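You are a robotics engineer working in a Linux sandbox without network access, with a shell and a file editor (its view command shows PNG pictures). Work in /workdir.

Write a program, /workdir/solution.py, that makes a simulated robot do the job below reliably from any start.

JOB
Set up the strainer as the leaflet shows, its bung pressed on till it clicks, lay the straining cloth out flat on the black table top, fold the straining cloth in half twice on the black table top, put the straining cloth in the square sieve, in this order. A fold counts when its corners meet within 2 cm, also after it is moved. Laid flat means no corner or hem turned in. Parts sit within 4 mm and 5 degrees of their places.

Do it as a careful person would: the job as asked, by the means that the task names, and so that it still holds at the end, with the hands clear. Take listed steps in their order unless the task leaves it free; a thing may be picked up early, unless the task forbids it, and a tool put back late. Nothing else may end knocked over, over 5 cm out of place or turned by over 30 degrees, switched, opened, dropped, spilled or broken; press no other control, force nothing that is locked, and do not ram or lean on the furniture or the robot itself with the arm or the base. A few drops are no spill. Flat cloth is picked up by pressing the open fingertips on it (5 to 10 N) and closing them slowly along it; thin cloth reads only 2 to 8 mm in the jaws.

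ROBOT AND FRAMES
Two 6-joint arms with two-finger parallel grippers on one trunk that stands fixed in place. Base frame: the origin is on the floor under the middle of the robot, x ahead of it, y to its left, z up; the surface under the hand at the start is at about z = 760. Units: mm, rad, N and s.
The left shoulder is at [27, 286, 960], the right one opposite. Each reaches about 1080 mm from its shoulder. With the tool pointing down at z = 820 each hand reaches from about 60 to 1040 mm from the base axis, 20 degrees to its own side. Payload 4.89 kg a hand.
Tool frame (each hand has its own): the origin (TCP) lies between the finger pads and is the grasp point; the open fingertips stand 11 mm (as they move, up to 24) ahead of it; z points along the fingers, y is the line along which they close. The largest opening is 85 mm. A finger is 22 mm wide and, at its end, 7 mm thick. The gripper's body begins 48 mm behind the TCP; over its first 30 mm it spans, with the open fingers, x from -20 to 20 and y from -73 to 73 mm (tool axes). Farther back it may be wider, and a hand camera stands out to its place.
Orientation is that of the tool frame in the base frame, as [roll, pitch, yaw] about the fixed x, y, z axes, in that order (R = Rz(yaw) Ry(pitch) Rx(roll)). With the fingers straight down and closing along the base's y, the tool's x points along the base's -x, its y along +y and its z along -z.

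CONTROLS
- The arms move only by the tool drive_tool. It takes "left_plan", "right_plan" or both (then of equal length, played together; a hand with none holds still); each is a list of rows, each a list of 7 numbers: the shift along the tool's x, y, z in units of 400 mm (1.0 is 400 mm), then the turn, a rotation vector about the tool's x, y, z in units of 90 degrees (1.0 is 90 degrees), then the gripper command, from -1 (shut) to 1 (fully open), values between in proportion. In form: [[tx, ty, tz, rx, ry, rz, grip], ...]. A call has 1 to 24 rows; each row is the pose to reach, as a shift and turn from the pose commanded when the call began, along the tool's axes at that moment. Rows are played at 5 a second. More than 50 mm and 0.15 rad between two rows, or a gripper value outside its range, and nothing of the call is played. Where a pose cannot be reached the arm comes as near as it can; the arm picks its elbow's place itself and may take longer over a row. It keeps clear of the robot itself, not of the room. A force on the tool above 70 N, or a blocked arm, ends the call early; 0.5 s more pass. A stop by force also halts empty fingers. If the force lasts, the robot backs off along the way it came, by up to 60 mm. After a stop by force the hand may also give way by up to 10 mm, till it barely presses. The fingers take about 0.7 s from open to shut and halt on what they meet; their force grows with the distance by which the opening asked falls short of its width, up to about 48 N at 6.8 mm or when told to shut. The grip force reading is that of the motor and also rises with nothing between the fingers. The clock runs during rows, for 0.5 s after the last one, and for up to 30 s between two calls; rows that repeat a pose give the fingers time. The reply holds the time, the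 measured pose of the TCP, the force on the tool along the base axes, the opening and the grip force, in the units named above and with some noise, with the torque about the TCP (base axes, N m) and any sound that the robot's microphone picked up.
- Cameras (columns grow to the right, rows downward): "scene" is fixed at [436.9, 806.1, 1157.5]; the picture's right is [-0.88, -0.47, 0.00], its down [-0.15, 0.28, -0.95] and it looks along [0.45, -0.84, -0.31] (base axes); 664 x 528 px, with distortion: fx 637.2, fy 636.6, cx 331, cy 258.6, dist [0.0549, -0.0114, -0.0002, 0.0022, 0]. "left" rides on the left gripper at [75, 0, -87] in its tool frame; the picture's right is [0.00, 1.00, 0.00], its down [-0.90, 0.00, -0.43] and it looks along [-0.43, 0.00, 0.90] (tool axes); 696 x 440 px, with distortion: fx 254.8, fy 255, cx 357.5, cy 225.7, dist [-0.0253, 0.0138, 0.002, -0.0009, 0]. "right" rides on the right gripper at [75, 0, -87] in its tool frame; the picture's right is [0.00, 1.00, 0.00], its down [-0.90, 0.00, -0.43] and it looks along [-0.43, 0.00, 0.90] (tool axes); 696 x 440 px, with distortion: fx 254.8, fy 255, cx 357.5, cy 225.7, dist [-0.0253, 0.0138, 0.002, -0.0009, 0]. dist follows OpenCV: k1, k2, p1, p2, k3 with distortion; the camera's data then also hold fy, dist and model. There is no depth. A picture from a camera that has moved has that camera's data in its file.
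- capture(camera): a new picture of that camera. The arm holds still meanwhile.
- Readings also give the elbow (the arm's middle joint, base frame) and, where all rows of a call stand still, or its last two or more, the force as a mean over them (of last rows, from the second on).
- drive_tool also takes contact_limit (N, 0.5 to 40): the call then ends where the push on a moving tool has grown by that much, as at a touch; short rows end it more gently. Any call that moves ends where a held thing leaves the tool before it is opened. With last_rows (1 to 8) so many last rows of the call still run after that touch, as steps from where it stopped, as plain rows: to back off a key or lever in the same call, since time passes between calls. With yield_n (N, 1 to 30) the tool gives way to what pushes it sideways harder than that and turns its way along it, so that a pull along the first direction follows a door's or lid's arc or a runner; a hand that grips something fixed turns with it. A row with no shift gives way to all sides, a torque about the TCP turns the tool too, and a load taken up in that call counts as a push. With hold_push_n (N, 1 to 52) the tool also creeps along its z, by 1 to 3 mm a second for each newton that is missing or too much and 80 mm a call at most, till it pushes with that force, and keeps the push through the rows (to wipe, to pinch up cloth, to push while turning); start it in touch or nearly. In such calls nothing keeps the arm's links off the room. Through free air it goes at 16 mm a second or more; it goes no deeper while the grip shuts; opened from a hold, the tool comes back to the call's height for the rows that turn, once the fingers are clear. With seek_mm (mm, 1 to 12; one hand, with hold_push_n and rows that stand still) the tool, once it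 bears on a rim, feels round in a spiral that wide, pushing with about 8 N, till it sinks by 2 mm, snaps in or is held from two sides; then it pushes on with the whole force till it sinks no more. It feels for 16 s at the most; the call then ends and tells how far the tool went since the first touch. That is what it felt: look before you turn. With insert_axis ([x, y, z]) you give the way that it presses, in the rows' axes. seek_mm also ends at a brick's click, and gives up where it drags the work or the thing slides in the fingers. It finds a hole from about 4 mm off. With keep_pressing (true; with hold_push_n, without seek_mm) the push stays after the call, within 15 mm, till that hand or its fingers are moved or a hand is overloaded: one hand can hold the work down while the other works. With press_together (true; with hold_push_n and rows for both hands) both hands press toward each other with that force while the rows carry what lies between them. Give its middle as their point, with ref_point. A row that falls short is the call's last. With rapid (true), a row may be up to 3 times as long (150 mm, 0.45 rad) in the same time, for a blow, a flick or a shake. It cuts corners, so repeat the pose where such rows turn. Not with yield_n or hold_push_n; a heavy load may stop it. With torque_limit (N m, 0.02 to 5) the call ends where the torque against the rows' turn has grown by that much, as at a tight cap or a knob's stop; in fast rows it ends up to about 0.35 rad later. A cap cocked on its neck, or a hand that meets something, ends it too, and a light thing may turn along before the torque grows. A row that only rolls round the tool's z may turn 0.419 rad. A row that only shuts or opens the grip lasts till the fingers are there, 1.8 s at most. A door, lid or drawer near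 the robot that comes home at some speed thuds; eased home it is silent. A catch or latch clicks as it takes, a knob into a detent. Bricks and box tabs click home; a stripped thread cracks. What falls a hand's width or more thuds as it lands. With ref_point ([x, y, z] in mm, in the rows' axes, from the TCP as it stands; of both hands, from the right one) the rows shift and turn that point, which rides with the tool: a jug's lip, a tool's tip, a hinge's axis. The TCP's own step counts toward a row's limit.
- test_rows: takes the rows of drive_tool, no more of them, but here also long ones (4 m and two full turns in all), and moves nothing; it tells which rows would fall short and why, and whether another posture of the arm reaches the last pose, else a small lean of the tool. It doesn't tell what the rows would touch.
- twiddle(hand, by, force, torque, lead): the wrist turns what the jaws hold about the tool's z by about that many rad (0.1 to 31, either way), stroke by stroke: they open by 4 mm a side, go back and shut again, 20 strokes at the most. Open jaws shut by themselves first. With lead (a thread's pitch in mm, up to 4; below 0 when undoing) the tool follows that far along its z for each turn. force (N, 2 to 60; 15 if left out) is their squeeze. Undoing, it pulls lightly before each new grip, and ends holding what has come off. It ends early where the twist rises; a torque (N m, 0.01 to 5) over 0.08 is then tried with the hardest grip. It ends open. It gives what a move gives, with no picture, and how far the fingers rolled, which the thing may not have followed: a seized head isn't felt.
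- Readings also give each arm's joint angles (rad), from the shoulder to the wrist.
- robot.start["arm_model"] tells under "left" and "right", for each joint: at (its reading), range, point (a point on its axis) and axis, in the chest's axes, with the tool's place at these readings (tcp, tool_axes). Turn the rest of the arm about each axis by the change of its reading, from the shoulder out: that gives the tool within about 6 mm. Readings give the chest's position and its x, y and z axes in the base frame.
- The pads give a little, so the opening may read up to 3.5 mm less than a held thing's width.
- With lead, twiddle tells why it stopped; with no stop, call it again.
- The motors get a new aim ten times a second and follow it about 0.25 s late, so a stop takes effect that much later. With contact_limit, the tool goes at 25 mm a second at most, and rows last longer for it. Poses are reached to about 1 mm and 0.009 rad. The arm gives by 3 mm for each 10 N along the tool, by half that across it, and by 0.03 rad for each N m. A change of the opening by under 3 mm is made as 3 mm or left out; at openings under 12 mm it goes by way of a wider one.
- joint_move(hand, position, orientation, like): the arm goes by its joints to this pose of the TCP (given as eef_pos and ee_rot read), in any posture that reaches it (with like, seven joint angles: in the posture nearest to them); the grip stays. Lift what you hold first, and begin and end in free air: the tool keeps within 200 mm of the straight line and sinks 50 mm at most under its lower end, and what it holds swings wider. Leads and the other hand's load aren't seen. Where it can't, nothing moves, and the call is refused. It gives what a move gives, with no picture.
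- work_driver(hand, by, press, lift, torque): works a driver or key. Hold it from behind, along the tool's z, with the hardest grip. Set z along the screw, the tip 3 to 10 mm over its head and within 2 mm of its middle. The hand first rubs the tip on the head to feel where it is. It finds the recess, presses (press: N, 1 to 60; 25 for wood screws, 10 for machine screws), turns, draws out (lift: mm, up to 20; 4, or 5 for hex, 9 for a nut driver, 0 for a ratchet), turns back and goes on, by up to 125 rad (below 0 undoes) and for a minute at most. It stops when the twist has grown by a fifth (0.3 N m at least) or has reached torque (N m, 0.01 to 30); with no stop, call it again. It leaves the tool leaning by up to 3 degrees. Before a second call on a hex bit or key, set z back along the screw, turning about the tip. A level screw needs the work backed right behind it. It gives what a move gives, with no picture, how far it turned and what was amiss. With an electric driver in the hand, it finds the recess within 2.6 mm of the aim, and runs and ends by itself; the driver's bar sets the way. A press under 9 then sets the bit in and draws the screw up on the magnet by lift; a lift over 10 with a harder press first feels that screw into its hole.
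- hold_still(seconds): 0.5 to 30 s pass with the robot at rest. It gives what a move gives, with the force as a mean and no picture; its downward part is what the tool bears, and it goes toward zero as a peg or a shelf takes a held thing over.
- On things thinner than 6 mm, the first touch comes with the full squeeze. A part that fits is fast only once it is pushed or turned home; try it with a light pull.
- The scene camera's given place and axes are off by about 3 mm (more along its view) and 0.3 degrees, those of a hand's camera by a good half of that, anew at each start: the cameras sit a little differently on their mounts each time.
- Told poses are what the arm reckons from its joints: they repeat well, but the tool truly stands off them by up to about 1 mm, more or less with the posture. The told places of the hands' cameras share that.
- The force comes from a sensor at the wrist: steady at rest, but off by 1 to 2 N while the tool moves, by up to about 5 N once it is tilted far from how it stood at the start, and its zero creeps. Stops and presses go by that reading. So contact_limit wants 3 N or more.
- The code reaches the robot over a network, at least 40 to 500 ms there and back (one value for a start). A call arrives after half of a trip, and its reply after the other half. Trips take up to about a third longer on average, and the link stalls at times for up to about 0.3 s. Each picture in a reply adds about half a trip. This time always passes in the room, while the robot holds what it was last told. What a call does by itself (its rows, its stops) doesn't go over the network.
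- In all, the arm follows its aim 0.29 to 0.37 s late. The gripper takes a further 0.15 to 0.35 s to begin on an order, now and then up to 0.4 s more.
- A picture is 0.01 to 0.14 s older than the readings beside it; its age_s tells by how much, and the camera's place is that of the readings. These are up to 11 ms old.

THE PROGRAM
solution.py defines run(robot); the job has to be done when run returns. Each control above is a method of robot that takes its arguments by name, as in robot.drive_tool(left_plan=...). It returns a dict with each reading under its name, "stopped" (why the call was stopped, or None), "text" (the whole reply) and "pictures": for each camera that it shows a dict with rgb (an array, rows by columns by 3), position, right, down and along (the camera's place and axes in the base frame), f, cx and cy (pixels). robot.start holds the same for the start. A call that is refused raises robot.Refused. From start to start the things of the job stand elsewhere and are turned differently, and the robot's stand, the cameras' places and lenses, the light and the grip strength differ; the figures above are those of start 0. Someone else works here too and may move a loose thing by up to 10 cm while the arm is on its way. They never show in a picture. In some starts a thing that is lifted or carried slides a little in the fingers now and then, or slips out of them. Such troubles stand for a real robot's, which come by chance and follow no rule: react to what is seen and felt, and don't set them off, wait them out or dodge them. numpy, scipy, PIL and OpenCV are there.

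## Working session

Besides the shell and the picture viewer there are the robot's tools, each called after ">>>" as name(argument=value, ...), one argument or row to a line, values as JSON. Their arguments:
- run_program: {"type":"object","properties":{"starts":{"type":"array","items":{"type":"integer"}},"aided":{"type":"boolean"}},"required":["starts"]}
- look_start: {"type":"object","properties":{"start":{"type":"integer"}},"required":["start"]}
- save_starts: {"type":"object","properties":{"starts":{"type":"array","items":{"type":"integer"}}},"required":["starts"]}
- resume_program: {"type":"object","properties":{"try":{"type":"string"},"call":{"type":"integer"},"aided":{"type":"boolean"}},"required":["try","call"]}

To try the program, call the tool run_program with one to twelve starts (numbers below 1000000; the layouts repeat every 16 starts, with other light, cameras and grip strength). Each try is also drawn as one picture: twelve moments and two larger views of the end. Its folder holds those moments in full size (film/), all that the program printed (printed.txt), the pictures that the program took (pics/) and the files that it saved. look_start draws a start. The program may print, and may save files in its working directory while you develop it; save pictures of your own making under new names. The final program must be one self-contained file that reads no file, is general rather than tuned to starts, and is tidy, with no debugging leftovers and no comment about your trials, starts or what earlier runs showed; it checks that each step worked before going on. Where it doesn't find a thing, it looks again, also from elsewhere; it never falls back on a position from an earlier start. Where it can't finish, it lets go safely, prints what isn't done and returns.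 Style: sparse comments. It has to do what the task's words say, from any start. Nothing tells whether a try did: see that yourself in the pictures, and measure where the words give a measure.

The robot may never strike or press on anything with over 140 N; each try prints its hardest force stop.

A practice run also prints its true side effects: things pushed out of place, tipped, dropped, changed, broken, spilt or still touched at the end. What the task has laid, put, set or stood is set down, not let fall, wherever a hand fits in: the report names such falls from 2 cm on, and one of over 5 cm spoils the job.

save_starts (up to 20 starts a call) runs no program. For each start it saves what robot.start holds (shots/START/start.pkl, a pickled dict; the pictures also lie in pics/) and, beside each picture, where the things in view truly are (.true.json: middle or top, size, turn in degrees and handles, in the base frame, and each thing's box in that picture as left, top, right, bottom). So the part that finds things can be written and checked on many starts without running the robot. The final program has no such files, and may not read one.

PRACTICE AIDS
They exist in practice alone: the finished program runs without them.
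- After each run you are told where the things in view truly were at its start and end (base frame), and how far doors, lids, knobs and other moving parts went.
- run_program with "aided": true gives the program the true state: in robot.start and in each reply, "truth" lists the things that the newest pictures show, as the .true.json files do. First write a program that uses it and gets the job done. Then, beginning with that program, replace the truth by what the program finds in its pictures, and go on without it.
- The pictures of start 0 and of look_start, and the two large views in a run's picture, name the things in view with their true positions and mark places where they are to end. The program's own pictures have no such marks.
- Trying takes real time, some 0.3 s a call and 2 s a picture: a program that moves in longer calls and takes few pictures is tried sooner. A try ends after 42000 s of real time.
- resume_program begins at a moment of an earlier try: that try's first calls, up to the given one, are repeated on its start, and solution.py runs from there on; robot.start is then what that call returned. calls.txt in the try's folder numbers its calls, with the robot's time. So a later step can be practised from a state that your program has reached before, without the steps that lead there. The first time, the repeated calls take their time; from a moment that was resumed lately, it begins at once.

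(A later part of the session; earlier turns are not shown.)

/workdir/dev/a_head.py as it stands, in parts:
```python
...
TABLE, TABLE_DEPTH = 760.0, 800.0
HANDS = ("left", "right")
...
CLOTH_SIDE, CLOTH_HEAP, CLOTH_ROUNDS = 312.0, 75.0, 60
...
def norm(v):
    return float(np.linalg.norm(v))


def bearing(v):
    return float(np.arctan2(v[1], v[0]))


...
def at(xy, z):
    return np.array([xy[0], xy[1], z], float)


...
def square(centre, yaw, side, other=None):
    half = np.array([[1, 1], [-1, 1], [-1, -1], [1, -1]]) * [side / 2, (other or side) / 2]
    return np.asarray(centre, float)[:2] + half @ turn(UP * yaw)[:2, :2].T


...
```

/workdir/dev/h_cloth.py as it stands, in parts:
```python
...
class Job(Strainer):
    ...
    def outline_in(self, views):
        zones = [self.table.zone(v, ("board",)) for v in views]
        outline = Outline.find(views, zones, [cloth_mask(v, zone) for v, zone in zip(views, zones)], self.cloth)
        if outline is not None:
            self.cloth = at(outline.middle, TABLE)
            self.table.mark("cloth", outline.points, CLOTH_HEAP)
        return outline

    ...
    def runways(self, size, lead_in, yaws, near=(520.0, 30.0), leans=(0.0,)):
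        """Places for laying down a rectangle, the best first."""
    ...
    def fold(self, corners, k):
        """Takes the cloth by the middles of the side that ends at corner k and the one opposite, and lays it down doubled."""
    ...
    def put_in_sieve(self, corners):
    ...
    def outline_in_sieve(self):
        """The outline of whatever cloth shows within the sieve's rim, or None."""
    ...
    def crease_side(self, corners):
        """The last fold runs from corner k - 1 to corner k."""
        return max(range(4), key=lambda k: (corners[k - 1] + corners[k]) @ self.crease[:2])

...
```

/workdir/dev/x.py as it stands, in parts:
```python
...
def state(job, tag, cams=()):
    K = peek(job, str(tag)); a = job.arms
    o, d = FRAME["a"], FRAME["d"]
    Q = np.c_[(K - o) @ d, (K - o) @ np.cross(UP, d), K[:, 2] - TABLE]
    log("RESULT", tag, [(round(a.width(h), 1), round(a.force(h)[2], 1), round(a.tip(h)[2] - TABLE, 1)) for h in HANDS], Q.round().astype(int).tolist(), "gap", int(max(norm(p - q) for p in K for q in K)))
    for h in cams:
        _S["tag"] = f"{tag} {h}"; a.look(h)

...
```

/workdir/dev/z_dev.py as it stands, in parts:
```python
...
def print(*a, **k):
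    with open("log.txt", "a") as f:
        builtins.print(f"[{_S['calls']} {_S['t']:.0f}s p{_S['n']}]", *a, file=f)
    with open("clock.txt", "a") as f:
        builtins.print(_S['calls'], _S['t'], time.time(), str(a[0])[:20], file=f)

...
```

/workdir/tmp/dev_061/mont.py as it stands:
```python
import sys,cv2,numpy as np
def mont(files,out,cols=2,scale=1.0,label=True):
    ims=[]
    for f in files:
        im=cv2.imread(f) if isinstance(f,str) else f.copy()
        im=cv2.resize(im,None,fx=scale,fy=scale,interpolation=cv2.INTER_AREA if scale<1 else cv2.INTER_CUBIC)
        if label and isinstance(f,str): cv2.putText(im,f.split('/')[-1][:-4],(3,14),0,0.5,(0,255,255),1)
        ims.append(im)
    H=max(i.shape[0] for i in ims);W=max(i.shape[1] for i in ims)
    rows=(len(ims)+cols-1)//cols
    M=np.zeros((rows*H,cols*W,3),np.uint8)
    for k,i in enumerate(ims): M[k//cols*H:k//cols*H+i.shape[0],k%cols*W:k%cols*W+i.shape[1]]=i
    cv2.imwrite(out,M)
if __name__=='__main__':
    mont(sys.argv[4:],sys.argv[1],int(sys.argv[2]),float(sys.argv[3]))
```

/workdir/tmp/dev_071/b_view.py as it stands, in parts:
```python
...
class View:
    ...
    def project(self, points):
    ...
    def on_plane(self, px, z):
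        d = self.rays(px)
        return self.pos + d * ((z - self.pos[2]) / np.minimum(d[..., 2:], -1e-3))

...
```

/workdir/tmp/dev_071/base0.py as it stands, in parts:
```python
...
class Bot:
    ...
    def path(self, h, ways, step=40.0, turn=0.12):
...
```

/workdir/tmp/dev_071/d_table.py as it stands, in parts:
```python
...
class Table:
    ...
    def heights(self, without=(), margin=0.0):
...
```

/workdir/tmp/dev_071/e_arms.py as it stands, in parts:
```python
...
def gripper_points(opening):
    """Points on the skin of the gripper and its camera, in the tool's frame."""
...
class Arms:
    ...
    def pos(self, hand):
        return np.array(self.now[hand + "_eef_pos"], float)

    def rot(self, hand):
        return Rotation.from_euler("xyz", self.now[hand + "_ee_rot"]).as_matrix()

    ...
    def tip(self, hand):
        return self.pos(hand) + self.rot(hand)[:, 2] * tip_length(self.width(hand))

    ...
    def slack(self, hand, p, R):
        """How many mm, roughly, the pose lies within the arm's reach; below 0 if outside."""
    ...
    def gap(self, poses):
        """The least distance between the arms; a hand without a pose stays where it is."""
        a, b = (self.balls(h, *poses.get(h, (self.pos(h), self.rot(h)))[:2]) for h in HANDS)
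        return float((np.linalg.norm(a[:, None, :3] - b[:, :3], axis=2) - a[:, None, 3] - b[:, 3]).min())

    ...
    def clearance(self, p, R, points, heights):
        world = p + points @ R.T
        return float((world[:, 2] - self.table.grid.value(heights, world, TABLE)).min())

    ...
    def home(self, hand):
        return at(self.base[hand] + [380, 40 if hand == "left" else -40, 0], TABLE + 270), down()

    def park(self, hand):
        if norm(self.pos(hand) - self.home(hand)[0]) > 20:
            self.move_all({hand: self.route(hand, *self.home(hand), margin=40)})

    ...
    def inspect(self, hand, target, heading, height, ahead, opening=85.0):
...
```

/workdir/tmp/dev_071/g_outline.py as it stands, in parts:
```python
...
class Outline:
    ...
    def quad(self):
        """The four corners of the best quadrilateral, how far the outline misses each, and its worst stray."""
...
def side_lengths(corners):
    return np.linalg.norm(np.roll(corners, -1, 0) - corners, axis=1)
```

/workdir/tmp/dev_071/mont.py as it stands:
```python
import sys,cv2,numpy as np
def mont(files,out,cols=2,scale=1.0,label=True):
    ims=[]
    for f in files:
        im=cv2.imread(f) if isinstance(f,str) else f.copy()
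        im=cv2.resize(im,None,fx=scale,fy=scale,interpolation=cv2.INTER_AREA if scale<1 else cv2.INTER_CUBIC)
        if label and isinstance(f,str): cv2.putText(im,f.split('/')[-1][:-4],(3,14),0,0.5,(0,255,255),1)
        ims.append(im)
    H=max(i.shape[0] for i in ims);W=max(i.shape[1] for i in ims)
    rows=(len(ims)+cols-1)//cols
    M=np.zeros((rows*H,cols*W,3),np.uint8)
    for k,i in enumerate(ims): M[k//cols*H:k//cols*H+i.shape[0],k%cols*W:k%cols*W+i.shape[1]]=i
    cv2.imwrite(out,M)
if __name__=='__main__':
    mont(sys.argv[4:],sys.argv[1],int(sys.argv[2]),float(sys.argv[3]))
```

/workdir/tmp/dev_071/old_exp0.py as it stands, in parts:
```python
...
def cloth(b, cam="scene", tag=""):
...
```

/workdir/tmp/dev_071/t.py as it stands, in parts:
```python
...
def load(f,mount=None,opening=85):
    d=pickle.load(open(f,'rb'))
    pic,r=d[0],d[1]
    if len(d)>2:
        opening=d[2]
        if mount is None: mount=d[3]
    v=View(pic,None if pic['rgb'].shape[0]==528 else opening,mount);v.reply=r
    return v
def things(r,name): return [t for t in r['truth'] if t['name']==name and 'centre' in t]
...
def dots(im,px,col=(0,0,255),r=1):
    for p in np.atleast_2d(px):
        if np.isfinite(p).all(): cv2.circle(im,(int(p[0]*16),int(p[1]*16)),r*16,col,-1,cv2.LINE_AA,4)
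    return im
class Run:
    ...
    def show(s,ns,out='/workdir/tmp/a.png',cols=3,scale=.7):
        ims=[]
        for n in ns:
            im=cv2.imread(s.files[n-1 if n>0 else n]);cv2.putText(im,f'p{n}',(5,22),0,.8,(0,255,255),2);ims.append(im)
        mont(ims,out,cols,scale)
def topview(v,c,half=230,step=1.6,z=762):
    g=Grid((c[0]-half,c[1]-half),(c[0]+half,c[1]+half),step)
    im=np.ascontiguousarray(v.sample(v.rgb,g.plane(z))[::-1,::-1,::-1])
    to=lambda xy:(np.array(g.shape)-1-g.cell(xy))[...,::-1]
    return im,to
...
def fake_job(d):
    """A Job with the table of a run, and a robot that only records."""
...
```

View /workdir/tmp/a.png

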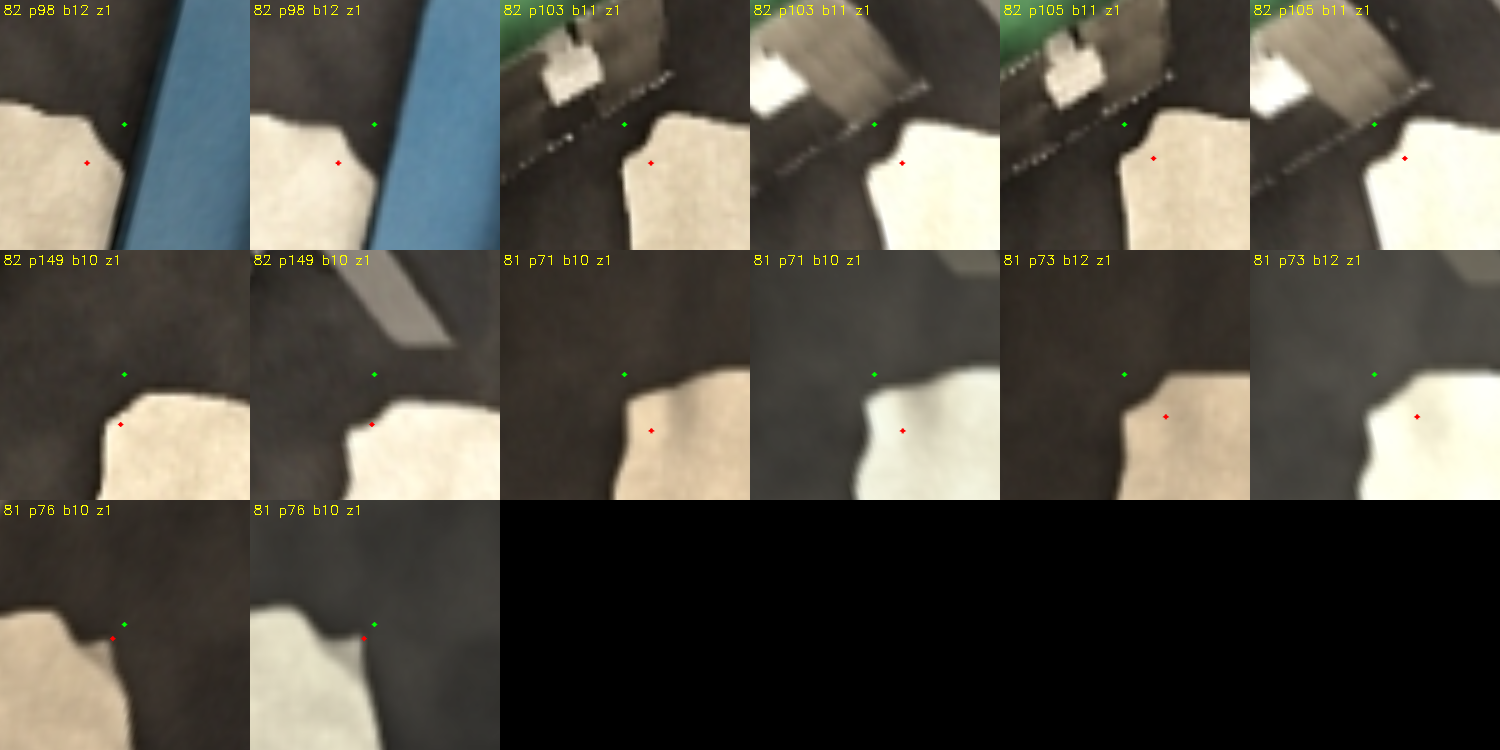

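```bash
cd /workdir; ls runs/086_start82; grep -v "stops so far: 1, the hardest at 70 N$" runs/086_start80/log.txt | grep -A8 "^\[21[6-7] " | cut -c1-300 | head -14;  grep -A16 "^\[456 " runs/086_start85/log.txt | cut -c1-330 | head -30; grep -n "stops so far" runs/086_start81/log.txt | head -1 | cut -c1-300; grep "the force on" runs/08[06]_*/log.txt runs/079*/log.txt runs/071*/log.txt| grep -v ">>" | cut -c1-200; dev/py <<'E'
r,job=fake_job('086_start82');print(job.pan,job.sieve,job.table.edge)
for n in (107,108): m=r.meta[n-1];print(m['call'],{k:v for k,v in m['now'].items() if 'eef' in k or 'width' in k or 'ee_rot' in k or 'force' in k})
r.show([107,108],cols=2,scale=1)
E
```

```text
calls.txt
clock.txt
film
film.png
log.txt
meta.pkl
pics
printed.txt
solution.py
state.pkl
[216 500s p61]    truth [[699, -119, 761], [678, 115, 761], [629, 15, 761], [510, -106, 761]] 789.0 0.55 [234 111 169 189]
[216 500s p61] quad [[509.0, -107.0], [767.0, -154.0], [753.0, 146.0], [542.0, 78.0]] [262. 301. 222. 188.] [3. 9. 7. 2.] 17.8 0.574 0.0
[216 500s p61] corners [([510, -105], 1.27), ([758, -151], 1.48), ([759, 132], 0.05), ([543, 79], 0.07)] 0.6560086790736213 243.95504008104018
[216 500s p61] ACT pair st0 2
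[217 500s p61] plan [0] [('right', array([537., -96.]), 0.0), ('left', array([ 737., -132.]), 0.0)]
[222 515s p61] pinched [('right', 1.7), ('left', 2.9)]
[223 520s p61] the cloth: the left hand can't get there
[233 543s p62]    truth [[697, -118, 768], [704, -31, 761], [584, -91, 763], [524, -99, 773]] 807.0 0.31 [ 87 134  61 174]
[234 543s p63]    truth [[697, -118, 768], [704, -31, 761], [584, -91, 763], [524, -99, 773]] 807.0 0.31 [ 87 134  61 174]
[234 543s p63] quad [[581.0, -140.0], [802.0, -154.0], [765.0, 5.0], [557.0, -29.0]] [222. 163. 211. 113.] [ 2. 28.  4.  2.] 44.4 0.313 0.0
[234 543s p63] corners [([759, -156], 0.1), ([791, -121], 0.16), ([771, -1], 0.01), ([556, -31], 0.29), ([527, -90], 0.07)] 0.01645168139275643 196.38675322011497
[234 543s p63] ACT hem st0 1
[235 543s p63] plan [0] [('right', array([579., -51.]), 0.0), ('left', array([728., -20.]), 0.0)]
[456 982s p121] plan [0] [('right', array([450.,  25.]), 0.0), ('left', array([ 657., -129.]), 4)]
[461 995s p121] pinched [('right', 1.6), ('left', 2.0)]
[462 998s p121]    >> left hand out of reach, approached as far as the arm can: row 6 (row 6: joint 3 at its end (1 is at the shoulder); short by 16.0 mm and 0.017 rad) | right hand out of reach, approached as far as the arm can: row 6 (row 6: the arm would meet the other arm; short by 15.0 mm and 0.035 rad)
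[462 998s p121] the cloth: the left hand can't get there
[464 1001s p121]    >> right hand out of reach, approached as far as the arm can: row 1 (row 1: the arm would meet the other arm; short by 6.0 mm and 0.0 rad)
[464 1001s p121] while setting the cloth down: the right hand can't get there
[467 1005s p121]    >> left hand out of reach, approached as far as the arm can: row 1 (row 1: the arm would meet the other arm; short by 17.0 mm and 0.0 rad)
[467 1005s p121] while lifting clear: the left hand can't get there
[471 1012s p121]    >> left hand out of reach, approached as far as the arm can: row 4 (row 4: the arm would meet the other arm; short by 30.0 mm and 0.087 rad) | right hand out of reach, approached as far as the arm can: row 4 (row 4: the arm would meet the other arm; short by 23.0 mm and 0.07 rad)
[471 1012s p121] the cloth: the left hand can't get there
[476 1017s p121]    >> left hand out of reach, approached as far as the arm can: row 2 (row 2: the arm would meet the other arm; short by 25.0 mm and 0.07 rad) | right hand out of reach, approached as far as the arm can: row 2 (row 2: the arm would meet the other arm; short by 23.0 mm and 0.07 rad) | stops so far: 1 | sto
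[476 1017s p121] the cloth: stopped in row 2 (left hand): the arm was blocked (arm near the other arm); the commanded pose is now the measured one
[477 1018s p121]    >> stops so far: 1
[478 1019s p121]    >> stops so far: 1
[479 1020s p121]    >> stops so far: 1
[480 1021s p121]    >> stops so far: 1
[481 1022s p121]    >> left hand out of reach, approached as far as the arm can: row 2 (row 2: the arm would meet the other arm; short by 25.0 mm and 0.07 rad) | right hand out of reach, approached as far as the arm can: row 2 (row 2: the arm would meet the other arm; short by 23.0 mm and 0.07 rad) | stops so far: 2 | sto
5:[31 52s p11]    >> heard: snap | stops so far: 1, the hardest at 70 N | stopped in row 3 (left hand): the force on the tool passed its limit at 70 N (the readings are from after the stop); the commanded pose is now the measured one
runs/086_start80/log.txt:[32 68s p11] the bung: stopped in row 2 (left hand): the force on the tool passed its limit at 70 N (the readings are from after the stop); the commanded pose is now the measu
runs/086_start81/log.txt:[31 52s p11] the bung: stopped in row 3 (left hand): the force on the tool passed its limit at 70 N (the readings are from after the stop); the commanded pose is now the measu
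runs/086_start82/log.txt:[398 820s p107] the cloth: stopped in row 4 (left hand): the force on the tool passed its limit at 85 N (the readings are from after the stop); the commanded pose is now the m
runs/071_start53/log.txt:[69 128s p26] the bung: stopped in row 2 (left hand): the force on the tool passed its limit at 70 N (the readings are from after the stop); the commanded pose is now the meas
[644.86 216.07   0.55] [645.46 215.24 843.91   0.55  -0.    -0.  ] 251.0
392 {'left_eef_pos': [423.4, 127.3, 1104.7], 'left_ee_rot': [3.138, -0.003, 3.038], 'left_ft_force': [-1.1, 0.4, -0.1], 'left_gripper_width': 1.6, 'left_grasp_force': 57.1, 'right_eef_pos': [422.8, -293.6, 1105.0], 'right_ee_rot': [3.14, 0.002, -0.281], 'right_ft_force': [0.8, -0.2, 0.4], 'right_gripper_width': 0.9, 'right_grasp_force': 0.0}
408 {'left_eef_pos': [354.6, 124.6, 1112.9], 'left_ee_rot': [-3.14, 0.002, 3.138], 'left_ft_force': [-1.1, 1.2, -0.8], 'left_gripper_width': 84.9, 'left_grasp_force': 0.1, 'right_eef_pos': [355.6, -104.2, 1112.9], 'right_ee_rot': [-3.137, 0.002, -3.14], 'right_ft_force': [0.4, -0.6, 0.4], 'right_gripper_width': 85.2, 'right_grasp_force': 0.1}
```

View /workdir/tmp/a.png

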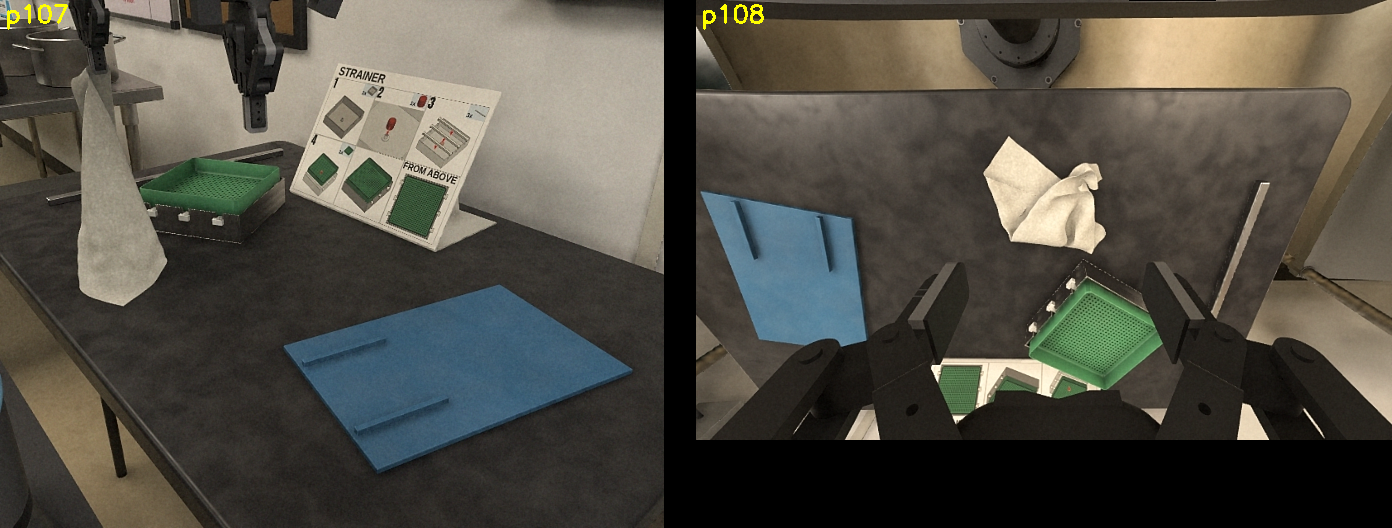

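```bash
cd /workdir; sed -n 1,9p runs/086_start81/log.txt | cut -c1-200; sed -n 1,9p runs/086_start80/log.txt | cut -c1-200; dev/py <<'E'
seen={}
for f in sorted(glob.glob('/workdir/runs/*/state.pkl')):
    d=f.split('/')[-2];s=int(d.split('start')[1])
    if os.path.exists(f.replace('state.pkl','meta.pkl')) and 'ASSEMBLED' in open(f.replace('state.pkl','log.txt')).read(): seen[s%16]=d
for k in sorted(seen):
    st=pickle.load(open(f'/workdir/runs/{seen[k]}/state.pkl','rb'));print(k,seen[k],st['pan'].round(2),round(st['table'].get('edge',0)),list(st['table']['things']))
E
```

```text
[15 26s p8] pan [667.09 470.12   0.69] [-0.12  0.25  1.18 -0.   -0.   -0.  ] 0.945010183299389 6.062250554561615
[19 31s p10] bung [481.97 263.11 772.  ] [0. 0. 1.] [-185.12 -207.01   12.  ]
[25 43s p11] recheck [ 0.55 -0.22 -0.  ] 0.9108910891089109
[30 50s p11] touch [ 0.62 -0.37 -5.1 ] [ 0.7 -0.3 -0.1]
[31 52s p11]    >> heard: snap | stops so far: 1, the hardest at 70 N | stopped in row 3 (left hand): the force on the tool passed its limit at 70 N (the readings are from after the stop); the command
[31 52s p11] the bung: stopped in row 3 (left hand): the force on the tool passed its limit at 70 N (the readings are from after the stop); the commanded pose is now the measured one
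[32 53s p11]    >> stops so far: 1, the hardest at 70 N
[33 55s p11]    >> stops so far: 1, the hardest at 70 N
[34 57s p11]    >> stops so far: 1, the hardest at 70 N
[15 31s p8] pan [820.97 320.34   0.03] [-0.93  1.46  0.58  0.   -0.    0.  ] 0.9850427350427351 7.240875601768494
[20 42s p10] bung [612.17  17.71 772.  ] [0. 0. 1.] [-208.8  -302.63   12.  ]
[26 57s p11] recheck [-0.    0.09 -0.  ] 1.0
[31 66s p11] touch [-0.2  -0.46 -4.9 ] [-1.1 -0.3 -1.8]
[32 68s p11]    >> heard: snap | stops so far: 1, the hardest at 70 N | stopped in row 2 (left hand): the force on the tool passed its limit at 70 N (the readings are from after the stop); the command
[32 68s p11] the bung: stopped in row 2 (left hand): the force on the tool passed its limit at 70 N (the readings are from after the stop); the commanded pose is now the measured one
[33 69s p11]    >> stops so far: 1, the hardest at 70 N
[34 72s p11]    >> stops so far: 1, the hardest at 70 N
[35 74s p11]    >> stops so far: 1, the hardest at 70 N
0 086_start80 [821.42 319.33   0.03] 352 ['board', 'pan', 'walls', 'cloth', 'sieve']
1 086_start81 [667.98 469.14   0.68] 255 ['board', 'pan', 'walls', 'cloth', 'sieve']
2 086_start82 [644.86 216.07   0.55] 253 ['board', 'pan', 'walls', 'cloth', 'sieve']
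3 086_start83 [806.12 313.62  -0.17] 353 ['board', 'pan', 'walls', 'cloth', 'sieve']
4 079_start68 [677.47 449.91   1.45] 301 ['board', 'pan', 'walls', 'cloth', 'sieve']
5 086_start85 [739.26 353.91   0.82] 351 ['board', 'pan', 'walls', 'cloth', 'sieve']
6 079_start70 [731.99 387.89   1.49] 253 ['board', 'pan', 'walls', 'cloth', 'sieve']
7 071_start55 [601.74 344.34  -1.41] 204 ['board', 'pan', 'walls', 'cloth', 'sieve']
8 079_start72 [561.47 416.45   0.07] 204 ['board', 'pan', 'walls', 'cloth', 'sieve']
9 079_start73 [710.45 379.96   1.49] 207 ['board', 'pan', 'walls', 'cloth', 'sieve']
11 079_start75 [615.45 434.67  -1.24] 202 ['board', 'pan', 'walls', 'cloth', 'sieve']
12 084_start44 [726.12 450.79  -1.36] 299 ['board', 'pan', 'walls', 'sieve']
14 059_start46 [760.67 274.36  -0.44] 353 ['board', 'pan', 'walls', 'cloth', 'sieve']
15 086_start95 [676.1  358.43   1.48] 201 ['board', 'pan', 'walls', 'cloth', 'sieve']
```

```bash
cd /workdir; cat >> dev/t.py <<'E'
LAYOUTS={0:'086_start80',1:'086_start81',2:'086_start82',3:'086_start83',4:'079_start68',5:'086_start85',6:'079_start70',7:'071_start55',8:'079_start72',9:'079_start73',11:'079_start75',12:'084_start44',14:'059_start46',15:'086_start95'}
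def peek(*a): return None
def kin_job(d):
    """A Job whose arms just go where they are told; job.worst keeps the least slack, gap and clearance."""
    r,job=fake_job(d);arms=job.arms;job.worst={};job.span=270
    job.table.things.pop('cloth',None)
    if hasattr(job,'mark_strainer'): job.mark_strainer()
    def put(h,p,R,w):
        arms.now=dict(arms.now);arms.now[h+'_eef_pos']=list(p);arms.now[h+'_ee_rot']=list(Rotation.from_matrix(R).as_euler('xyz'))
        arms.now[h+'_gripper_width']=max(w,4.0);arms.asked[h]=w;arms.now[h+'_grasp_force']=40
    def note(k,v):
        import inspect
        fn=[f.function for f in inspect.stack() if f.function in ('reach_for','hang_pair','lay','fold','scoop','carry_in','smooth','unpinch','press','withdraw','draw_out','see_cloth','touch')]
        key=(k,fn[0] if fn else '?');job.worst[key]=min(job.worst.get(key,1e9),v)
    def play(paths,**o):
        H=job.table.heights(('cloth','board'));H[H<=TABLE]-=50;n=max(map(len,paths.values()));w=dict(slack=1e9,gap=1e9,clear=1e9);hit=False
        for k in range(n):
            for h,path in paths.items():
                p,R,op=path[min(k,len(path)-1)];put(h,p,R,op)
                w['slack']=min(w['slack'],arms.slack(h,p,R));w['clear']=min(w['clear'],arms.clearance(p,R,gripper_points(op),H))
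            w['gap']=min(w['gap'],arms.gap({}))
            if o.get('contact_limit')==3.5 and norm(arms.tip('left')-arms.tip('right'))>job.span: hit=True;break
            if o.get('contact_limit')==4 and min(arms.clearance(arms.pos(h),arms.rot(h),gripper_points(arms.asked[h]),H*0+TABLE) for h in paths)<0: hit=True;break
        for k,v in w.items(): note(k,v)
        return hit
    arms.play=play;arms.rest=lambda *a:None
    for h in HANDS: put(h,*arms.home(h),85.0)
    return job
def bad(job):
    out={k:round(v) for k,v in job.worst.items() if v<{'slack':0,'gap':22,'clear':0}[k[0]]};job.worst.clear();return out
E
cat > tmp/k1.py <<'E'
import builtins
LOG=[]
log=lambda *a:LOG.append(a)
for k,d in LAYOUTS.items():
    job=kin_job(d);arms=job.arms;LOG.clear();out=f'{k} edge{job.table.edge:.0f} pan{job.pan[:2].round()}'
    try:
        rw=job.runways((CLOTH_SIDE,CLOTH_SIDE),150,np.radians([0,8,-8,16,-16,25,-25]),(job.table.edge+230,30.))[0]
        c=square(rw.centre,bearing(rw.way),312,312);along=np.abs(np.diff(c,axis=0)[:2,0]);out+=f' flat{rw.centre[:2].round()} {np.degrees(bearing(rw.way)):.0f}'
        job.span=275;job.fold(c,1+int(along[1]>along[0]));out+=f' F1 {job.cloth[:2].round()} {np.degrees(bearing(-job.crease)):.0f} {bad(job) or ""}'
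        c=square(job.cloth,bearing(job.crease),159,318);job.span=122
        for h in HANDS: arms.park(h)
        job.worst.clear()
        job.fold(c,job.crease_side(c));out+=f' F2 {job.cloth[:2].round()} {np.degrees(bearing(-job.crease)):.0f} {bad(job) or ""}'
        c=square(job.cloth,bearing(job.crease),157,157)
        for h in HANDS: arms.park(h)
        job.worst.clear()
        job.put_in_sieve(c);out+=f' T {np.degrees(bearing(job.crease)):.0f} {bad(job) or ""}'
    except Mishap as m: out+=f' !{m} {bad(job)}'
    print(out,[(l[3],l[4],l[5]) for l in LOG if l[0]=='lay'])
E
time dev/py < tmp/k1.py
```

```text
plan [0] [('left', array([582., 138.]), 0.0), ('right', array([ 582., -130.]), 0.0)]
pinched [('left', 4.0), ('right', 4.0)]
span 270.0
lay [437.  61.] [-1.  0.] 1 0 0.7
plan [0] [('left', array([446.,  61.]), 0.0), ('right', array([558.,  61.]), 0.0)]
pinched [('left', 4.0), ('right', 4.0)] None
span 116.53588612192024
lay [444.  61.] [-1.  0.] 1 0 0.7
plan [0] [('left', array([416.,  61.]), 0.0)]
pinched 4.0
deeper 4.0
0 edge353 pan[821. 319.] flat[582.   4.] 0 F1 [501.  61.] -0 {('slack', 'fold'): -22} F2 [501.  61.] -0 {('gap', 'fold'): -14} T -89 {('clear', 'carry_in'): -25, ('clear', 'withdraw'): -28} []
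plan [0] [('left', array([486., 246.]), 0.0), ('right', array([486., -22.]), 0.0)]
pinched [('left', 4.0), ('right', 4.0)]
span 270.0
lay [485. 112.] [-1.  0.] 1 1 0.7
plan [0] [('left', array([494., 112.]), 0.0), ('right', array([606., 112.]), 0.0)]
pinched [('left', 4.0), ('right', 4.0)] None
span 116.53588612192024
lay [444.  61.] [-1.  0.] 1 0 0.7
plan [0] [('left', array([416.,  61.]), 0.0)]
pinched 4.0
deeper 4.0
1 edge257 pan[668. 469.] flat[486. 112.] 0 F1 [549. 112.] -0 {('slack', 'fold'): -20} F2 [501.  61.] -0 {('gap', 'fold'): -14} T -141 {('clear', 'carry_in'): -25, ('clear', 'withdraw'): -28} []
plan [0] [('left', array([429.,  51.]), 0.0), ('right', array([ 429., -217.]), 0.0)]
pinched [('left', 4.0), ('right', 4.0)]
span 270.0
lay [354.  11.] [-0.98 -0.17] 1 6 0.7
plan [0] [('right', array([362.,  12.]), 0.0), ('left', array([474.,  32.]), 0.0)]
pinched [('right', 4.0), ('left', 4.0)] None
span 116.5358861219203
lay [369.  13.] [-1.  0.] 1 0 0.7
plan [0] [('left', array([342.,  13.]), 0.0)]
pinched 4.0
deeper 4.0
2 edge251 pan[645. 216.] flat[429. -83.] 0 F1 [417.  22.] 10 {('slack', 'fold'): -19} F2 [426.  13.] -0 {('gap', 'fold'): -14} T 121 {('clear', 'carry_in'): -25, ('clear', 'withdraw'): -28} []
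plan [0] [('left', array([582., 144.]), 0.0), ('right', array([ 582., -124.]), 0.0)]
pinched [('left', 4.0), ('right', 4.0)]
span 270.0
lay [437.  61.] [-1.  0.] 1 0 0.7
plan [0] [('left', array([446.,  61.]), 0.0), ('right', array([558.,  61.]), 0.0)]
pinched [('left', 4.0), ('right', 4.0)] None
span 116.53588612192024
lay [444.  61.] [-1.  0.] 1 0 0.7
plan [0] [('left', array([416.,  61.]), 0.0)]
pinched 4.0
deeper 4.0
3 edge353 pan[806. 314.] flat[582.  10.] 0 F1 [501.  61.] -0 {('slack', 'fold'): -22} F2 [501.  61.] -0 {('gap', 'fold'): -14} T -100 {('clear', 'carry_in'): -25, ('clear', 'withdraw'): -28} []
plan [0] [('left', array([531., 219.]), 0.0), ('right', array([531., -49.]), 0.0)]
pinched [('left', 4.0), ('right', 4.0)]
span 270.0
lay [461.  85.] [-1.  0.] 1 0 0.7
plan [0] [('left', array([470.,  85.]), 0.0), ('right', array([582.,  85.]), 0.0)]
pinched [('left', 4.0), ('right', 4.0)] None
span 116.53588612192024
lay [444.  61.] [-1.  0.] 1 0 0.7
plan [0] [('left', array([416.,  61.]), 0.0)]
pinched 4.0
deeper 4.0
4 edge302 pan[677. 450.] flat[531.  85.] 0 F1 [525.  85.] -0 {('slack', 'fold'): -22} F2 [501.  61.] -0 {('gap', 'fold'): -14} T 173 {('clear', 'carry_in'): -25, ('clear', 'withdraw'): -28} []
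plan [0] [('left', array([561., 138.]), 0.0), ('right', array([ 561., -130.]), 0.0)]
pinched [('left', 4.0), ('right', 4.0)]
span 270.0
lay [437.  61.] [-1.  0.] 1 0 0.7
plan [0] [('left', array([446.,  61.]), 0.0), ('right', array([558.,  61.]), 0.0)]
pinched [('left', 4.0), ('right', 4.0)] None
span 116.53588612192024
lay [444.  61.] [-1.  0.] 1 0 0.7
plan [0] [('left', array([416.,  61.]), 0.0)]
pinched 4.0
deeper 4.0
5 edge353 pan[739. 354.] flat[561.   4.] 0 F1 [501.  61.] -0 {('slack', 'fold'): -22} F2 [501.  61.] -0 {('gap', 'fold'): -14} T 47 {('clear', 'carry_in'): -25, ('clear', 'withdraw'): -28} []
plan [0] [('left', array([447., 234.]), 0.0), ('right', array([447., -34.]), 0.0)]
pinched [('left', 4.0), ('right', 4.0)]
span 269.99999999999994
lay [476. 100.] [-1.  0.] 1 11 0.7
plan [0] [('left', array([484., 100.]), 0.0), ('right', array([598., 100.]), 0.0)]
pinched [('left', 4.0), ('right', 4.0)] None
span 116.53588612192024
lay [444.  61.] [-1.  0.] 1 0 0.7
plan [0] [('left', array([416.,  61.]), 0.0)]
pinched 4.0
deeper 4.0
6 edge254 pan[732. 388.] flat[447. 100.] 0 F1 [540. 100.] -0 {('slack', 'fold'): -20} F2 [501.  61.] -0 {('gap', 'fold'): -14} T -95 {('clear', 'carry_in'): -25, ('clear', 'withdraw'): -28} []
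plan [0] [('left', array([396., 162.]), 0.0), ('right', array([ 396., -106.]), 0.0)]
pinched [('left', 4.0), ('right', 4.0)]
span 270.0
lay [342.  21.] [-0.94 -0.34] 1 4 0.7
plan [0] [('right', array([350.,  24.]), 0.0), ('left', array([456.,  63.]), 0.0)]
pinched [('right', 4.0), ('left', 4.0)] None
span 116.53588612192036
lay [444.  61.] [-1.  0.] 1 0 0.7
plan [0] [('left', array([416.,  61.]), 0.0)]
pinched 4.0
deeper 4.0
7 edge206 pan[602. 344.] flat[396.  28.] 0 F1 [402.  43.] 20 {('slack', 'fold'): -22} F2 [501.  61.] -0 {('gap', 'fold'): -14} T -170 {('clear', 'carry_in'): -25, ('clear', 'withdraw'): -28} []
plan [0] [('left', array([405., 234.]), 0.0), ('right', array([405., -34.]), 0.0)]
pinched [('left', 4.0), ('right', 4.0)]
span 270.0
lay [387.  57.] [-0.94 -0.34] 1 3 0.7
plan [0] [('right', array([395.,  60.]), 0.0), ('left', array([501.,  99.]), 0.0)]
pinched [('right', 4.0), ('left', 4.0)] None
span 116.53588612192036
lay [444.  61.] [-1.  0.] 1 0 0.7
plan [0] [('left', array([416.,  61.]), 0.0)]
pinched 4.0
deeper 4.0
8 edge206 pan[561. 416.] flat[405. 100.] 0 F1 [447.  79.] 20 {('slack', 'fold'): -10, ('slack', 'lay'): -3} F2 [501.  61.] -0 {('gap', 'fold'): -14} T -86 {('clear', 'carry_in'): -25, ('clear', 'withdraw'): -28} []
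plan [0] [('left', array([438., 165.]), 0.0), ('right', array([ 438., -103.]), 0.0)]
pinched [('left', 4.0), ('right', 4.0)]
span 270.0
lay [437.  61.] [-1.  0.] 1 0 0.7
plan [0] [('left', array([446.,  61.]), 0.0), ('right', array([558.,  61.]), 0.0)]
pinched [('left', 4.0), ('right', 4.0)] None
span 116.53588612192024
lay [444.  61.] [-1.  0.] 1 0 0.7
plan [0] [('left', array([416.,  61.]), 0.0)]
pinched 4.0
deeper 4.0
9 edge209 pan[710. 380.] flat[438.  31.] 0 F1 [501.  61.] -0 {('slack', 'fold'): -22} F2 [501.  61.] -0 {('gap', 'fold'): -14} T -95 {('clear', 'carry_in'): -25, ('clear', 'withdraw'): -28} []
plan [0] [('left', array([432., 186.]), 0.0), ('right', array([432., -82.]), 0.0)]
pinched [('left', 4.0), ('right', 4.0)]
span 270.0
lay [437.  61.] [-1.  0.] 1 0 0.7
plan [0] [('left', array([446.,  61.]), 0.0), ('right', array([558.,  61.]), 0.0)]
pinched [('left', 4.0), ('right', 4.0)] None
span 116.53588612192024
lay [444.  61.] [-1.  0.] 1 0 0.7
plan [0] [('left', array([416.,  61.]), 0.0)]
pinched 4.0
deeper 4.0
11 edge203 pan[615. 435.] flat[432.  52.] 0 F1 [501.  61.] -0 {('slack', 'fold'): -22} F2 [501.  61.] -0 {('gap', 'fold'): -14} T -161 {('clear', 'carry_in'): -25, ('clear', 'withdraw'): -28} []
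plan [0] [('left', array([528., 237.]), 0.0), ('right', array([528., -31.]), 0.0)]
pinched [('left', 4.0), ('right', 4.0)]
span 270.0
lay [476. 103.] [-1.  0.] 1 1 0.7
plan [0] [('left', array([484., 103.]), 0.0), ('right', array([598., 103.]), 0.0)]
pinched [('left', 4.0), ('right', 4.0)] None
span 116.53588612192024
lay [444.  61.] [-1.  0.] 1 0 0.7
plan [0] [('left', array([416.,  61.]), 0.0)]
pinched 4.0
deeper 4.0
12 edge299 pan[726. 451.] flat[528. 103.] 0 F1 [540. 103.] -0 {('slack', 'fold'): -22} F2 [501.  61.] -0 {('gap', 'fold'): -14} T -78 {('clear', 'carry_in'): -25, ('clear', 'withdraw'): -28} []
plan [0] [('left', array([561.,  99.]), 0.0), ('right', array([ 561., -169.]), 0.0)]
pinched [('left', 4.0), ('right', 4.0)]
span 270.0
lay [431.  28.] [-1.  0.] 1 0 0.7
plan [0] [('left', array([440.,  28.]), 0.0), ('right', array([552.,  28.]), 0.0)]
pinched [('left', 4.0), ('right', 4.0)] None
span 116.53588612192023
lay [444.  61.] [-1.  0.] 1 0 0.7
plan [0] [('left', array([416.,  61.]), 0.0)]
pinched 4.0
deeper 4.0
14 edge353 pan[761. 274.] flat[561. -35.] 0 F1 [495.  28.] -0  F2 [501.  61.] -0 {('gap', 'fold'): -14} T -115 {('clear', 'carry_in'): -25, ('clear', 'withdraw'): -28} []
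plan [0] [('left', array([378., 273.]), 0.0), ('right', array([378.,   5.]), 0.0)]
pinched [('left', 4.0), ('right', 4.0)]
span 269.99999999999994
lay [419. 150.] [-0.87  0.5 ] 1 16 0.55
plan [0] [('left', array([426., 146.]), 0.0), ('right', array([524.,  89.]), 0.0)]
pinched [('left', 4.0), ('right', 4.0)] None
span 121.50282954960812
lay [444.  82.] [-1.  0.] 1 0 0.7
plan [0] [('left', array([416.,  82.]), 0.0)]
pinched 4.0
deeper 4.0
15 edge203 pan[676. 358.] flat[378. 139.] 0 F1 [474. 118.] -30 {('slack', 'fold'): -32, ('slack', 'lay'): -2} F2 [501.  82.] -0  T -96 {('clear', 'carry_in'): -25, ('clear', 'withdraw'): -28} []
real	1m8.455s
user	1m6.752s
sys	0m1.844s
```

```bash
cd /workdir; cat tmp/f2.py; cat > tmp/f3.py <<'E'
rows=[];ims=[]
for d in sorted(glob.glob('/workdir/runs/0[6-9]*_start*'))+sorted(glob.glob('/workdir/runs/1*_start*')):
    if not os.path.exists(d+'/meta.pkl') or not os.path.exists(d+'/state.pkl') or not os.path.exists(d+'/pics'): continue
    r,job=fake_job(d);last=None
    if len(r.files)<len(r.meta): continue
    for n,m in enumerate(r.meta,1):
        if not(m.get('tag')=='see' and m['cam']=='left' and n<len(r) or m.get('tag')=='sieve'): continue
        t=[x for x in m['truth'] or [] if x['name']=='straining cloth']
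        if not t: continue
        t=t[0];K=np.array(t['own_corners']);g=max(norm(a-b) for a in K for b in K);g2=max(norm((a-b)[:2]) for a in K for b in K)
        if g>62 or t['lies_open']<.22 or (last is not None and np.abs(K-last).max()<2): continue
        last=K
        if m['tag']=='see':
            job.cloth=at(t['centre'],TABLE);o=job.outline_in([r[n],r[n+1]])
        else:
            job.arms.inspect=lambda *a,v=r[n]:v;o=job.outline_in_sieve()
        if o is None: continue
        c,b,s=o.quad();k=int(np.argmin(np.linalg.norm(c-K[:,:2].mean(0),axis=1)));c=np.roll(c,-k,0);b=np.roll(b,-k)
        box=cv2.minAreaRect(o.points.astype(np.float32))[1]
        print(d.split('/')[-1],n,m['tag'],f'gap {g:.0f} 2d {g2:.0f}',side_lengths(c).round(),b.round(),round(s),f'a {o.area/156**2:.3f} box {max(box):.0f} {min(box):.0f} diag {norm(c[0]-c[2]):.0f} {norm(c[1]-c[3]):.0f}')
        v=r[n];im,to=topview(v,t['centre'],115,1.0,z=762 if m['tag']=='see' else 819)
        for q in K: dots(im,to(v.on_plane(v.project(q),762 if m['tag']=='see' else 819)),(0,0,255),1)
        cv2.putText(im,f"{d.split('/')[-1].replace('_start',':')} g{g:.0f}",(3,12),0,.45,(0,255,255),1);ims.append((g,im))
mont([i for g,i in sorted(ims,key=lambda x:x[0])],'/workdir/tmp/a.png',7,1)
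E
time dev/py < tmp/f3.py
```

```text
import re,ast
def truths(lines,i,stop):
    for j in range(i,min(stop,len(lines))):
        m=re.search(r'truth (\[\[.*\]\]) ([\d.]+) ([\d.]+)',lines[j])
        if m: yield j,np.array(ast.literal_eval(m.group(1)),float),float(m.group(2))
for d in sorted(glob.glob('/workdir/runs/07[19]_*')+glob.glob('/workdir/runs/086_*')):
    L=open(d+'/log.txt').read().splitlines()
    for i,l in enumerate(L):
        if 'ACT fold 2' in l:
            K0=[t for t in truths(L,i-4,i)][-1][1]
            nxt=next((j for j in range(i+1,len(L)) if ' quad ' in L[j]),None)
            lay=next((j for j in range(i+1,nxt or 0) if ' lay [' in L[j]),None)
            ws=[re.findall(r'\d+\.\d+',L[j].split('pinched')[1])[:2 if 'left' in L[j] else 1] for j in range(i,nxt or i) if 'pinched' in L[j]]
            if lay is None: print(d[-12:],L[i].split()[0],'no lay',ws);continue
            m=re.search(r'lay \[ *(\S+) +(\S+?) *\] \[ *(\S+) +(\S+?) *\]',L[lay]);end=np.array([float(m.group(1)),float(m.group(2))]);way=np.array([float(m.group(3)),float(m.group(4))])
            _,K,top=[t for t in truths(L,lay,nxt)][-1]
            pairs=[(0,1),(2,3)] if norm(K0[0]-K0[1])<60 else [(1,2),(3,0)]
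            u=(end-K[:,:2])@way;v=cross(way,K[:,:2]-K[:,:2].mean(0))
            print(d[-12:],L[i].split()[0],ws,'f1 gaps',[int(norm(K0[a]-K0[b])) for a,b in pairs],'| u',[u[list(p)].round().astype(int).tolist() for p in pairs],'v',[v[list(p)].round().astype(int).tolist() for p in pairs],'z',[(K[list(p),2]-760).astype(int).tolist() for p in pairs],top-760,'gap',int(max(norm(a-b) for a in K for b in K)))
070_start44 6 see gap 15 2d 15 [163. 162. 157. 160.] [6. 2. 3. 3.] 4 a 1.057 box 165 162 diag 227 226
070_start44 10 sieve gap 10 2d 10 [159. 162. 159. 157.] [5. 4. 3. 3.] 4 a 1.019 box 161 161 diag 223 227
071_start53 100 see gap 26 2d 26 [161. 150. 155. 172.] [7. 3. 2. 5.] 12 a 1.088 box 172 170 diag 225 225
071_start53 126 see gap 11 2d 10 [157. 152. 159. 160.] [2. 3. 2. 5.] 3 a 1.014 box 162 161 diag 219 224
071_start53 130 sieve gap 13 2d 11 [159. 158. 158. 161.] [3. 4. 3. 4.] 3 a 1.012 box 162 160 diag 223 227
071_start55 68 see gap 28 2d 26 [172. 152. 163. 152.] [6. 3. 1. 8.] 15 a 1.099 box 173 171 diag 226 227
071_start56 89 see gap 19 2d 19 [166. 153. 161. 155.] [3. 4. 2. 4.] 5 a 1.054 box 168 162 diag 226 224
071_start56 93 sieve gap 18 2d 18 [163. 156. 165. 159.] [3. 3. 3. 1.] 4 a 1.044 box 166 162 diag 225 230
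074_start44 6 see gap 37 2d 37 [171. 155. 154. 147.] [1. 2. 3. 1.] 24 a 1.095 box 174 170 diag 222 222
076_start44 7 see gap 39 2d 39 [147. 165. 157. 173.] [5. 1. 3. 4.] 11 a 1.083 box 173 164 diag 228 227
078_start44 7 see gap 24 2d 24 [159. 163. 155. 166.] [8. 2. 2. 4.] 7 a 1.059 box 168 162 diag 230 225
078_start44 11 sieve gap 13 2d 13 [157. 160. 157. 159.] [5. 2. 2. 2.] 3 a 1.020 box 161 159 diag 223 225
079_start68 85 see gap 29 2d 29 [168. 162. 148. 144.] [1. 4. 1. 4.] 12 a 1.074 box 176 166 diag 217 221
079_start68 87 see gap 29 2d 29 [165. 163. 149. 146.] [3. 2. 3. 5.] 11 a 1.073 box 177 166 diag 219 222
079_start68 91 sieve gap 33 2d 28 [163. 166. 155. 156.] [3. 4. 4. 3.] 9 a 1.065 box 171 165 diag 221 232
079_start70 81 see gap 29 2d 29 [162. 143. 149. 156.] [4. 1. 2. 3.] 14 a 1.032 box 170 163 diag 212 219
079_start70 83 see gap 27 2d 26 [158. 141. 151. 167.] [3. 4. 3. 1.] 14 a 1.061 box 177 162 diag 217 219
079_start72 75 see gap 54 2d 54 [164. 155. 153. 155.] [6. 4. 3. 2.] 4 a 1.012 box 166 160 diag 219 224
079_start73 77 see gap 9 2d 9 [160. 148. 154. 158.] [1. 2. 3. 1.] 5 a 1.000 box 163 160 diag 217 221
079_start73 100 see gap 38 2d 38 [135. 159. 149. 172.] [4. 0. 3. 1.] 21 a 1.088 box 176 173 diag 219 217
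079_start73 119 see gap 17 2d 17 [160. 150. 152. 157.] [3. 3. 4. 3.] 4 a 1.009 box 163 161 diag 219 220
079_start73 123 sieve gap 41 2d 40 [178. 148. 158. 151.] [4. 7. 3. 5.] 12 a 1.042 box 177 164 diag 220 229
079_start75 77 see gap 49 2d 48 [167. 152. 140. 178.] [2. 3. 1. 9.] 13 a 1.109 box 179 170 diag 227 221
082_start44 13 see gap 11 2d 11 [163. 163. 159. 160.] [6. 4. 3. 2.] 5 a 1.056 box 164 164 diag 227 229
083_start44 9 see gap 37 2d 37 [153. 166. 153. 166.] [3. 4. 3. 5.] 15 a 1.052 box 170 167 diag 222 229
084_start44 9 see gap 16 2d 16 [168. 159. 157. 161.] [8. 3. 1. 3.] 7 a 1.065 box 169 162 diag 229 227
084_start44 13 sieve gap 55 2d 55 [151. 162. 159. 156.] [6. 3. 2. 2.] 5 a 1.011 box 165 161 diag 219 225
086_start80 89 see gap 60 2d 60 [108. 180. 155. 176.] [1. 0. 3. 2.] 39 a 1.216 box 193 181 diag 227 213
086_start80 108 see gap 27 2d 25 [157. 160. 156. 161.] [7. 6. 3. 4.] 9 a 1.062 box 168 166 diag 225 223
086_start80 112 sieve gap 23 2d 22 [164. 158. 154. 163.] [6. 4. 3. 2.] 7 a 1.038 box 167 164 diag 228 224
086_start83 100 see gap 57 2d 57 [169. 153. 179. 155.] [2. 3. 6. 2.] 5 a 1.105 box 177 160 diag 234 231
086_start85 110 see gap 16 2d 16 [162. 144. 155. 156.] [3. 2. 2. 4.] 6 a 1.000 box 163 160 diag 218 220
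086_start95 79 see gap 53 2d 53 [134. 170. 156. 177.] [1. 2. 2. 5.] 21 a 1.093 box 177 169 diag 224 227
086_start95 81 see gap 51 2d 51 [127. 177. 150. 178.] [1. 3. 4. 3.] 25 a 1.108 box 180 174 diag 230 220
090_start85 14 see gap 36 2d 36 [141. 165. 148. 157.] [3. 1. 1. 2.] 41 a 1.131 box 187 168 diag 226 207
093_start85 5 see gap 22 2d 22 [160. 162. 154. 161.] [4. 2. 3. 1.] 4 a 1.042 box 164 163 diag 228 222
095_start85 7 sieve gap 17 2d 7 [157. 156. 150. 153.] [3. 2. 6. 2.] 8 a 1.015 box 162 159 diag 219 217
real	0m16.249s
user	0m14.654s
sys	0m1.448s
```

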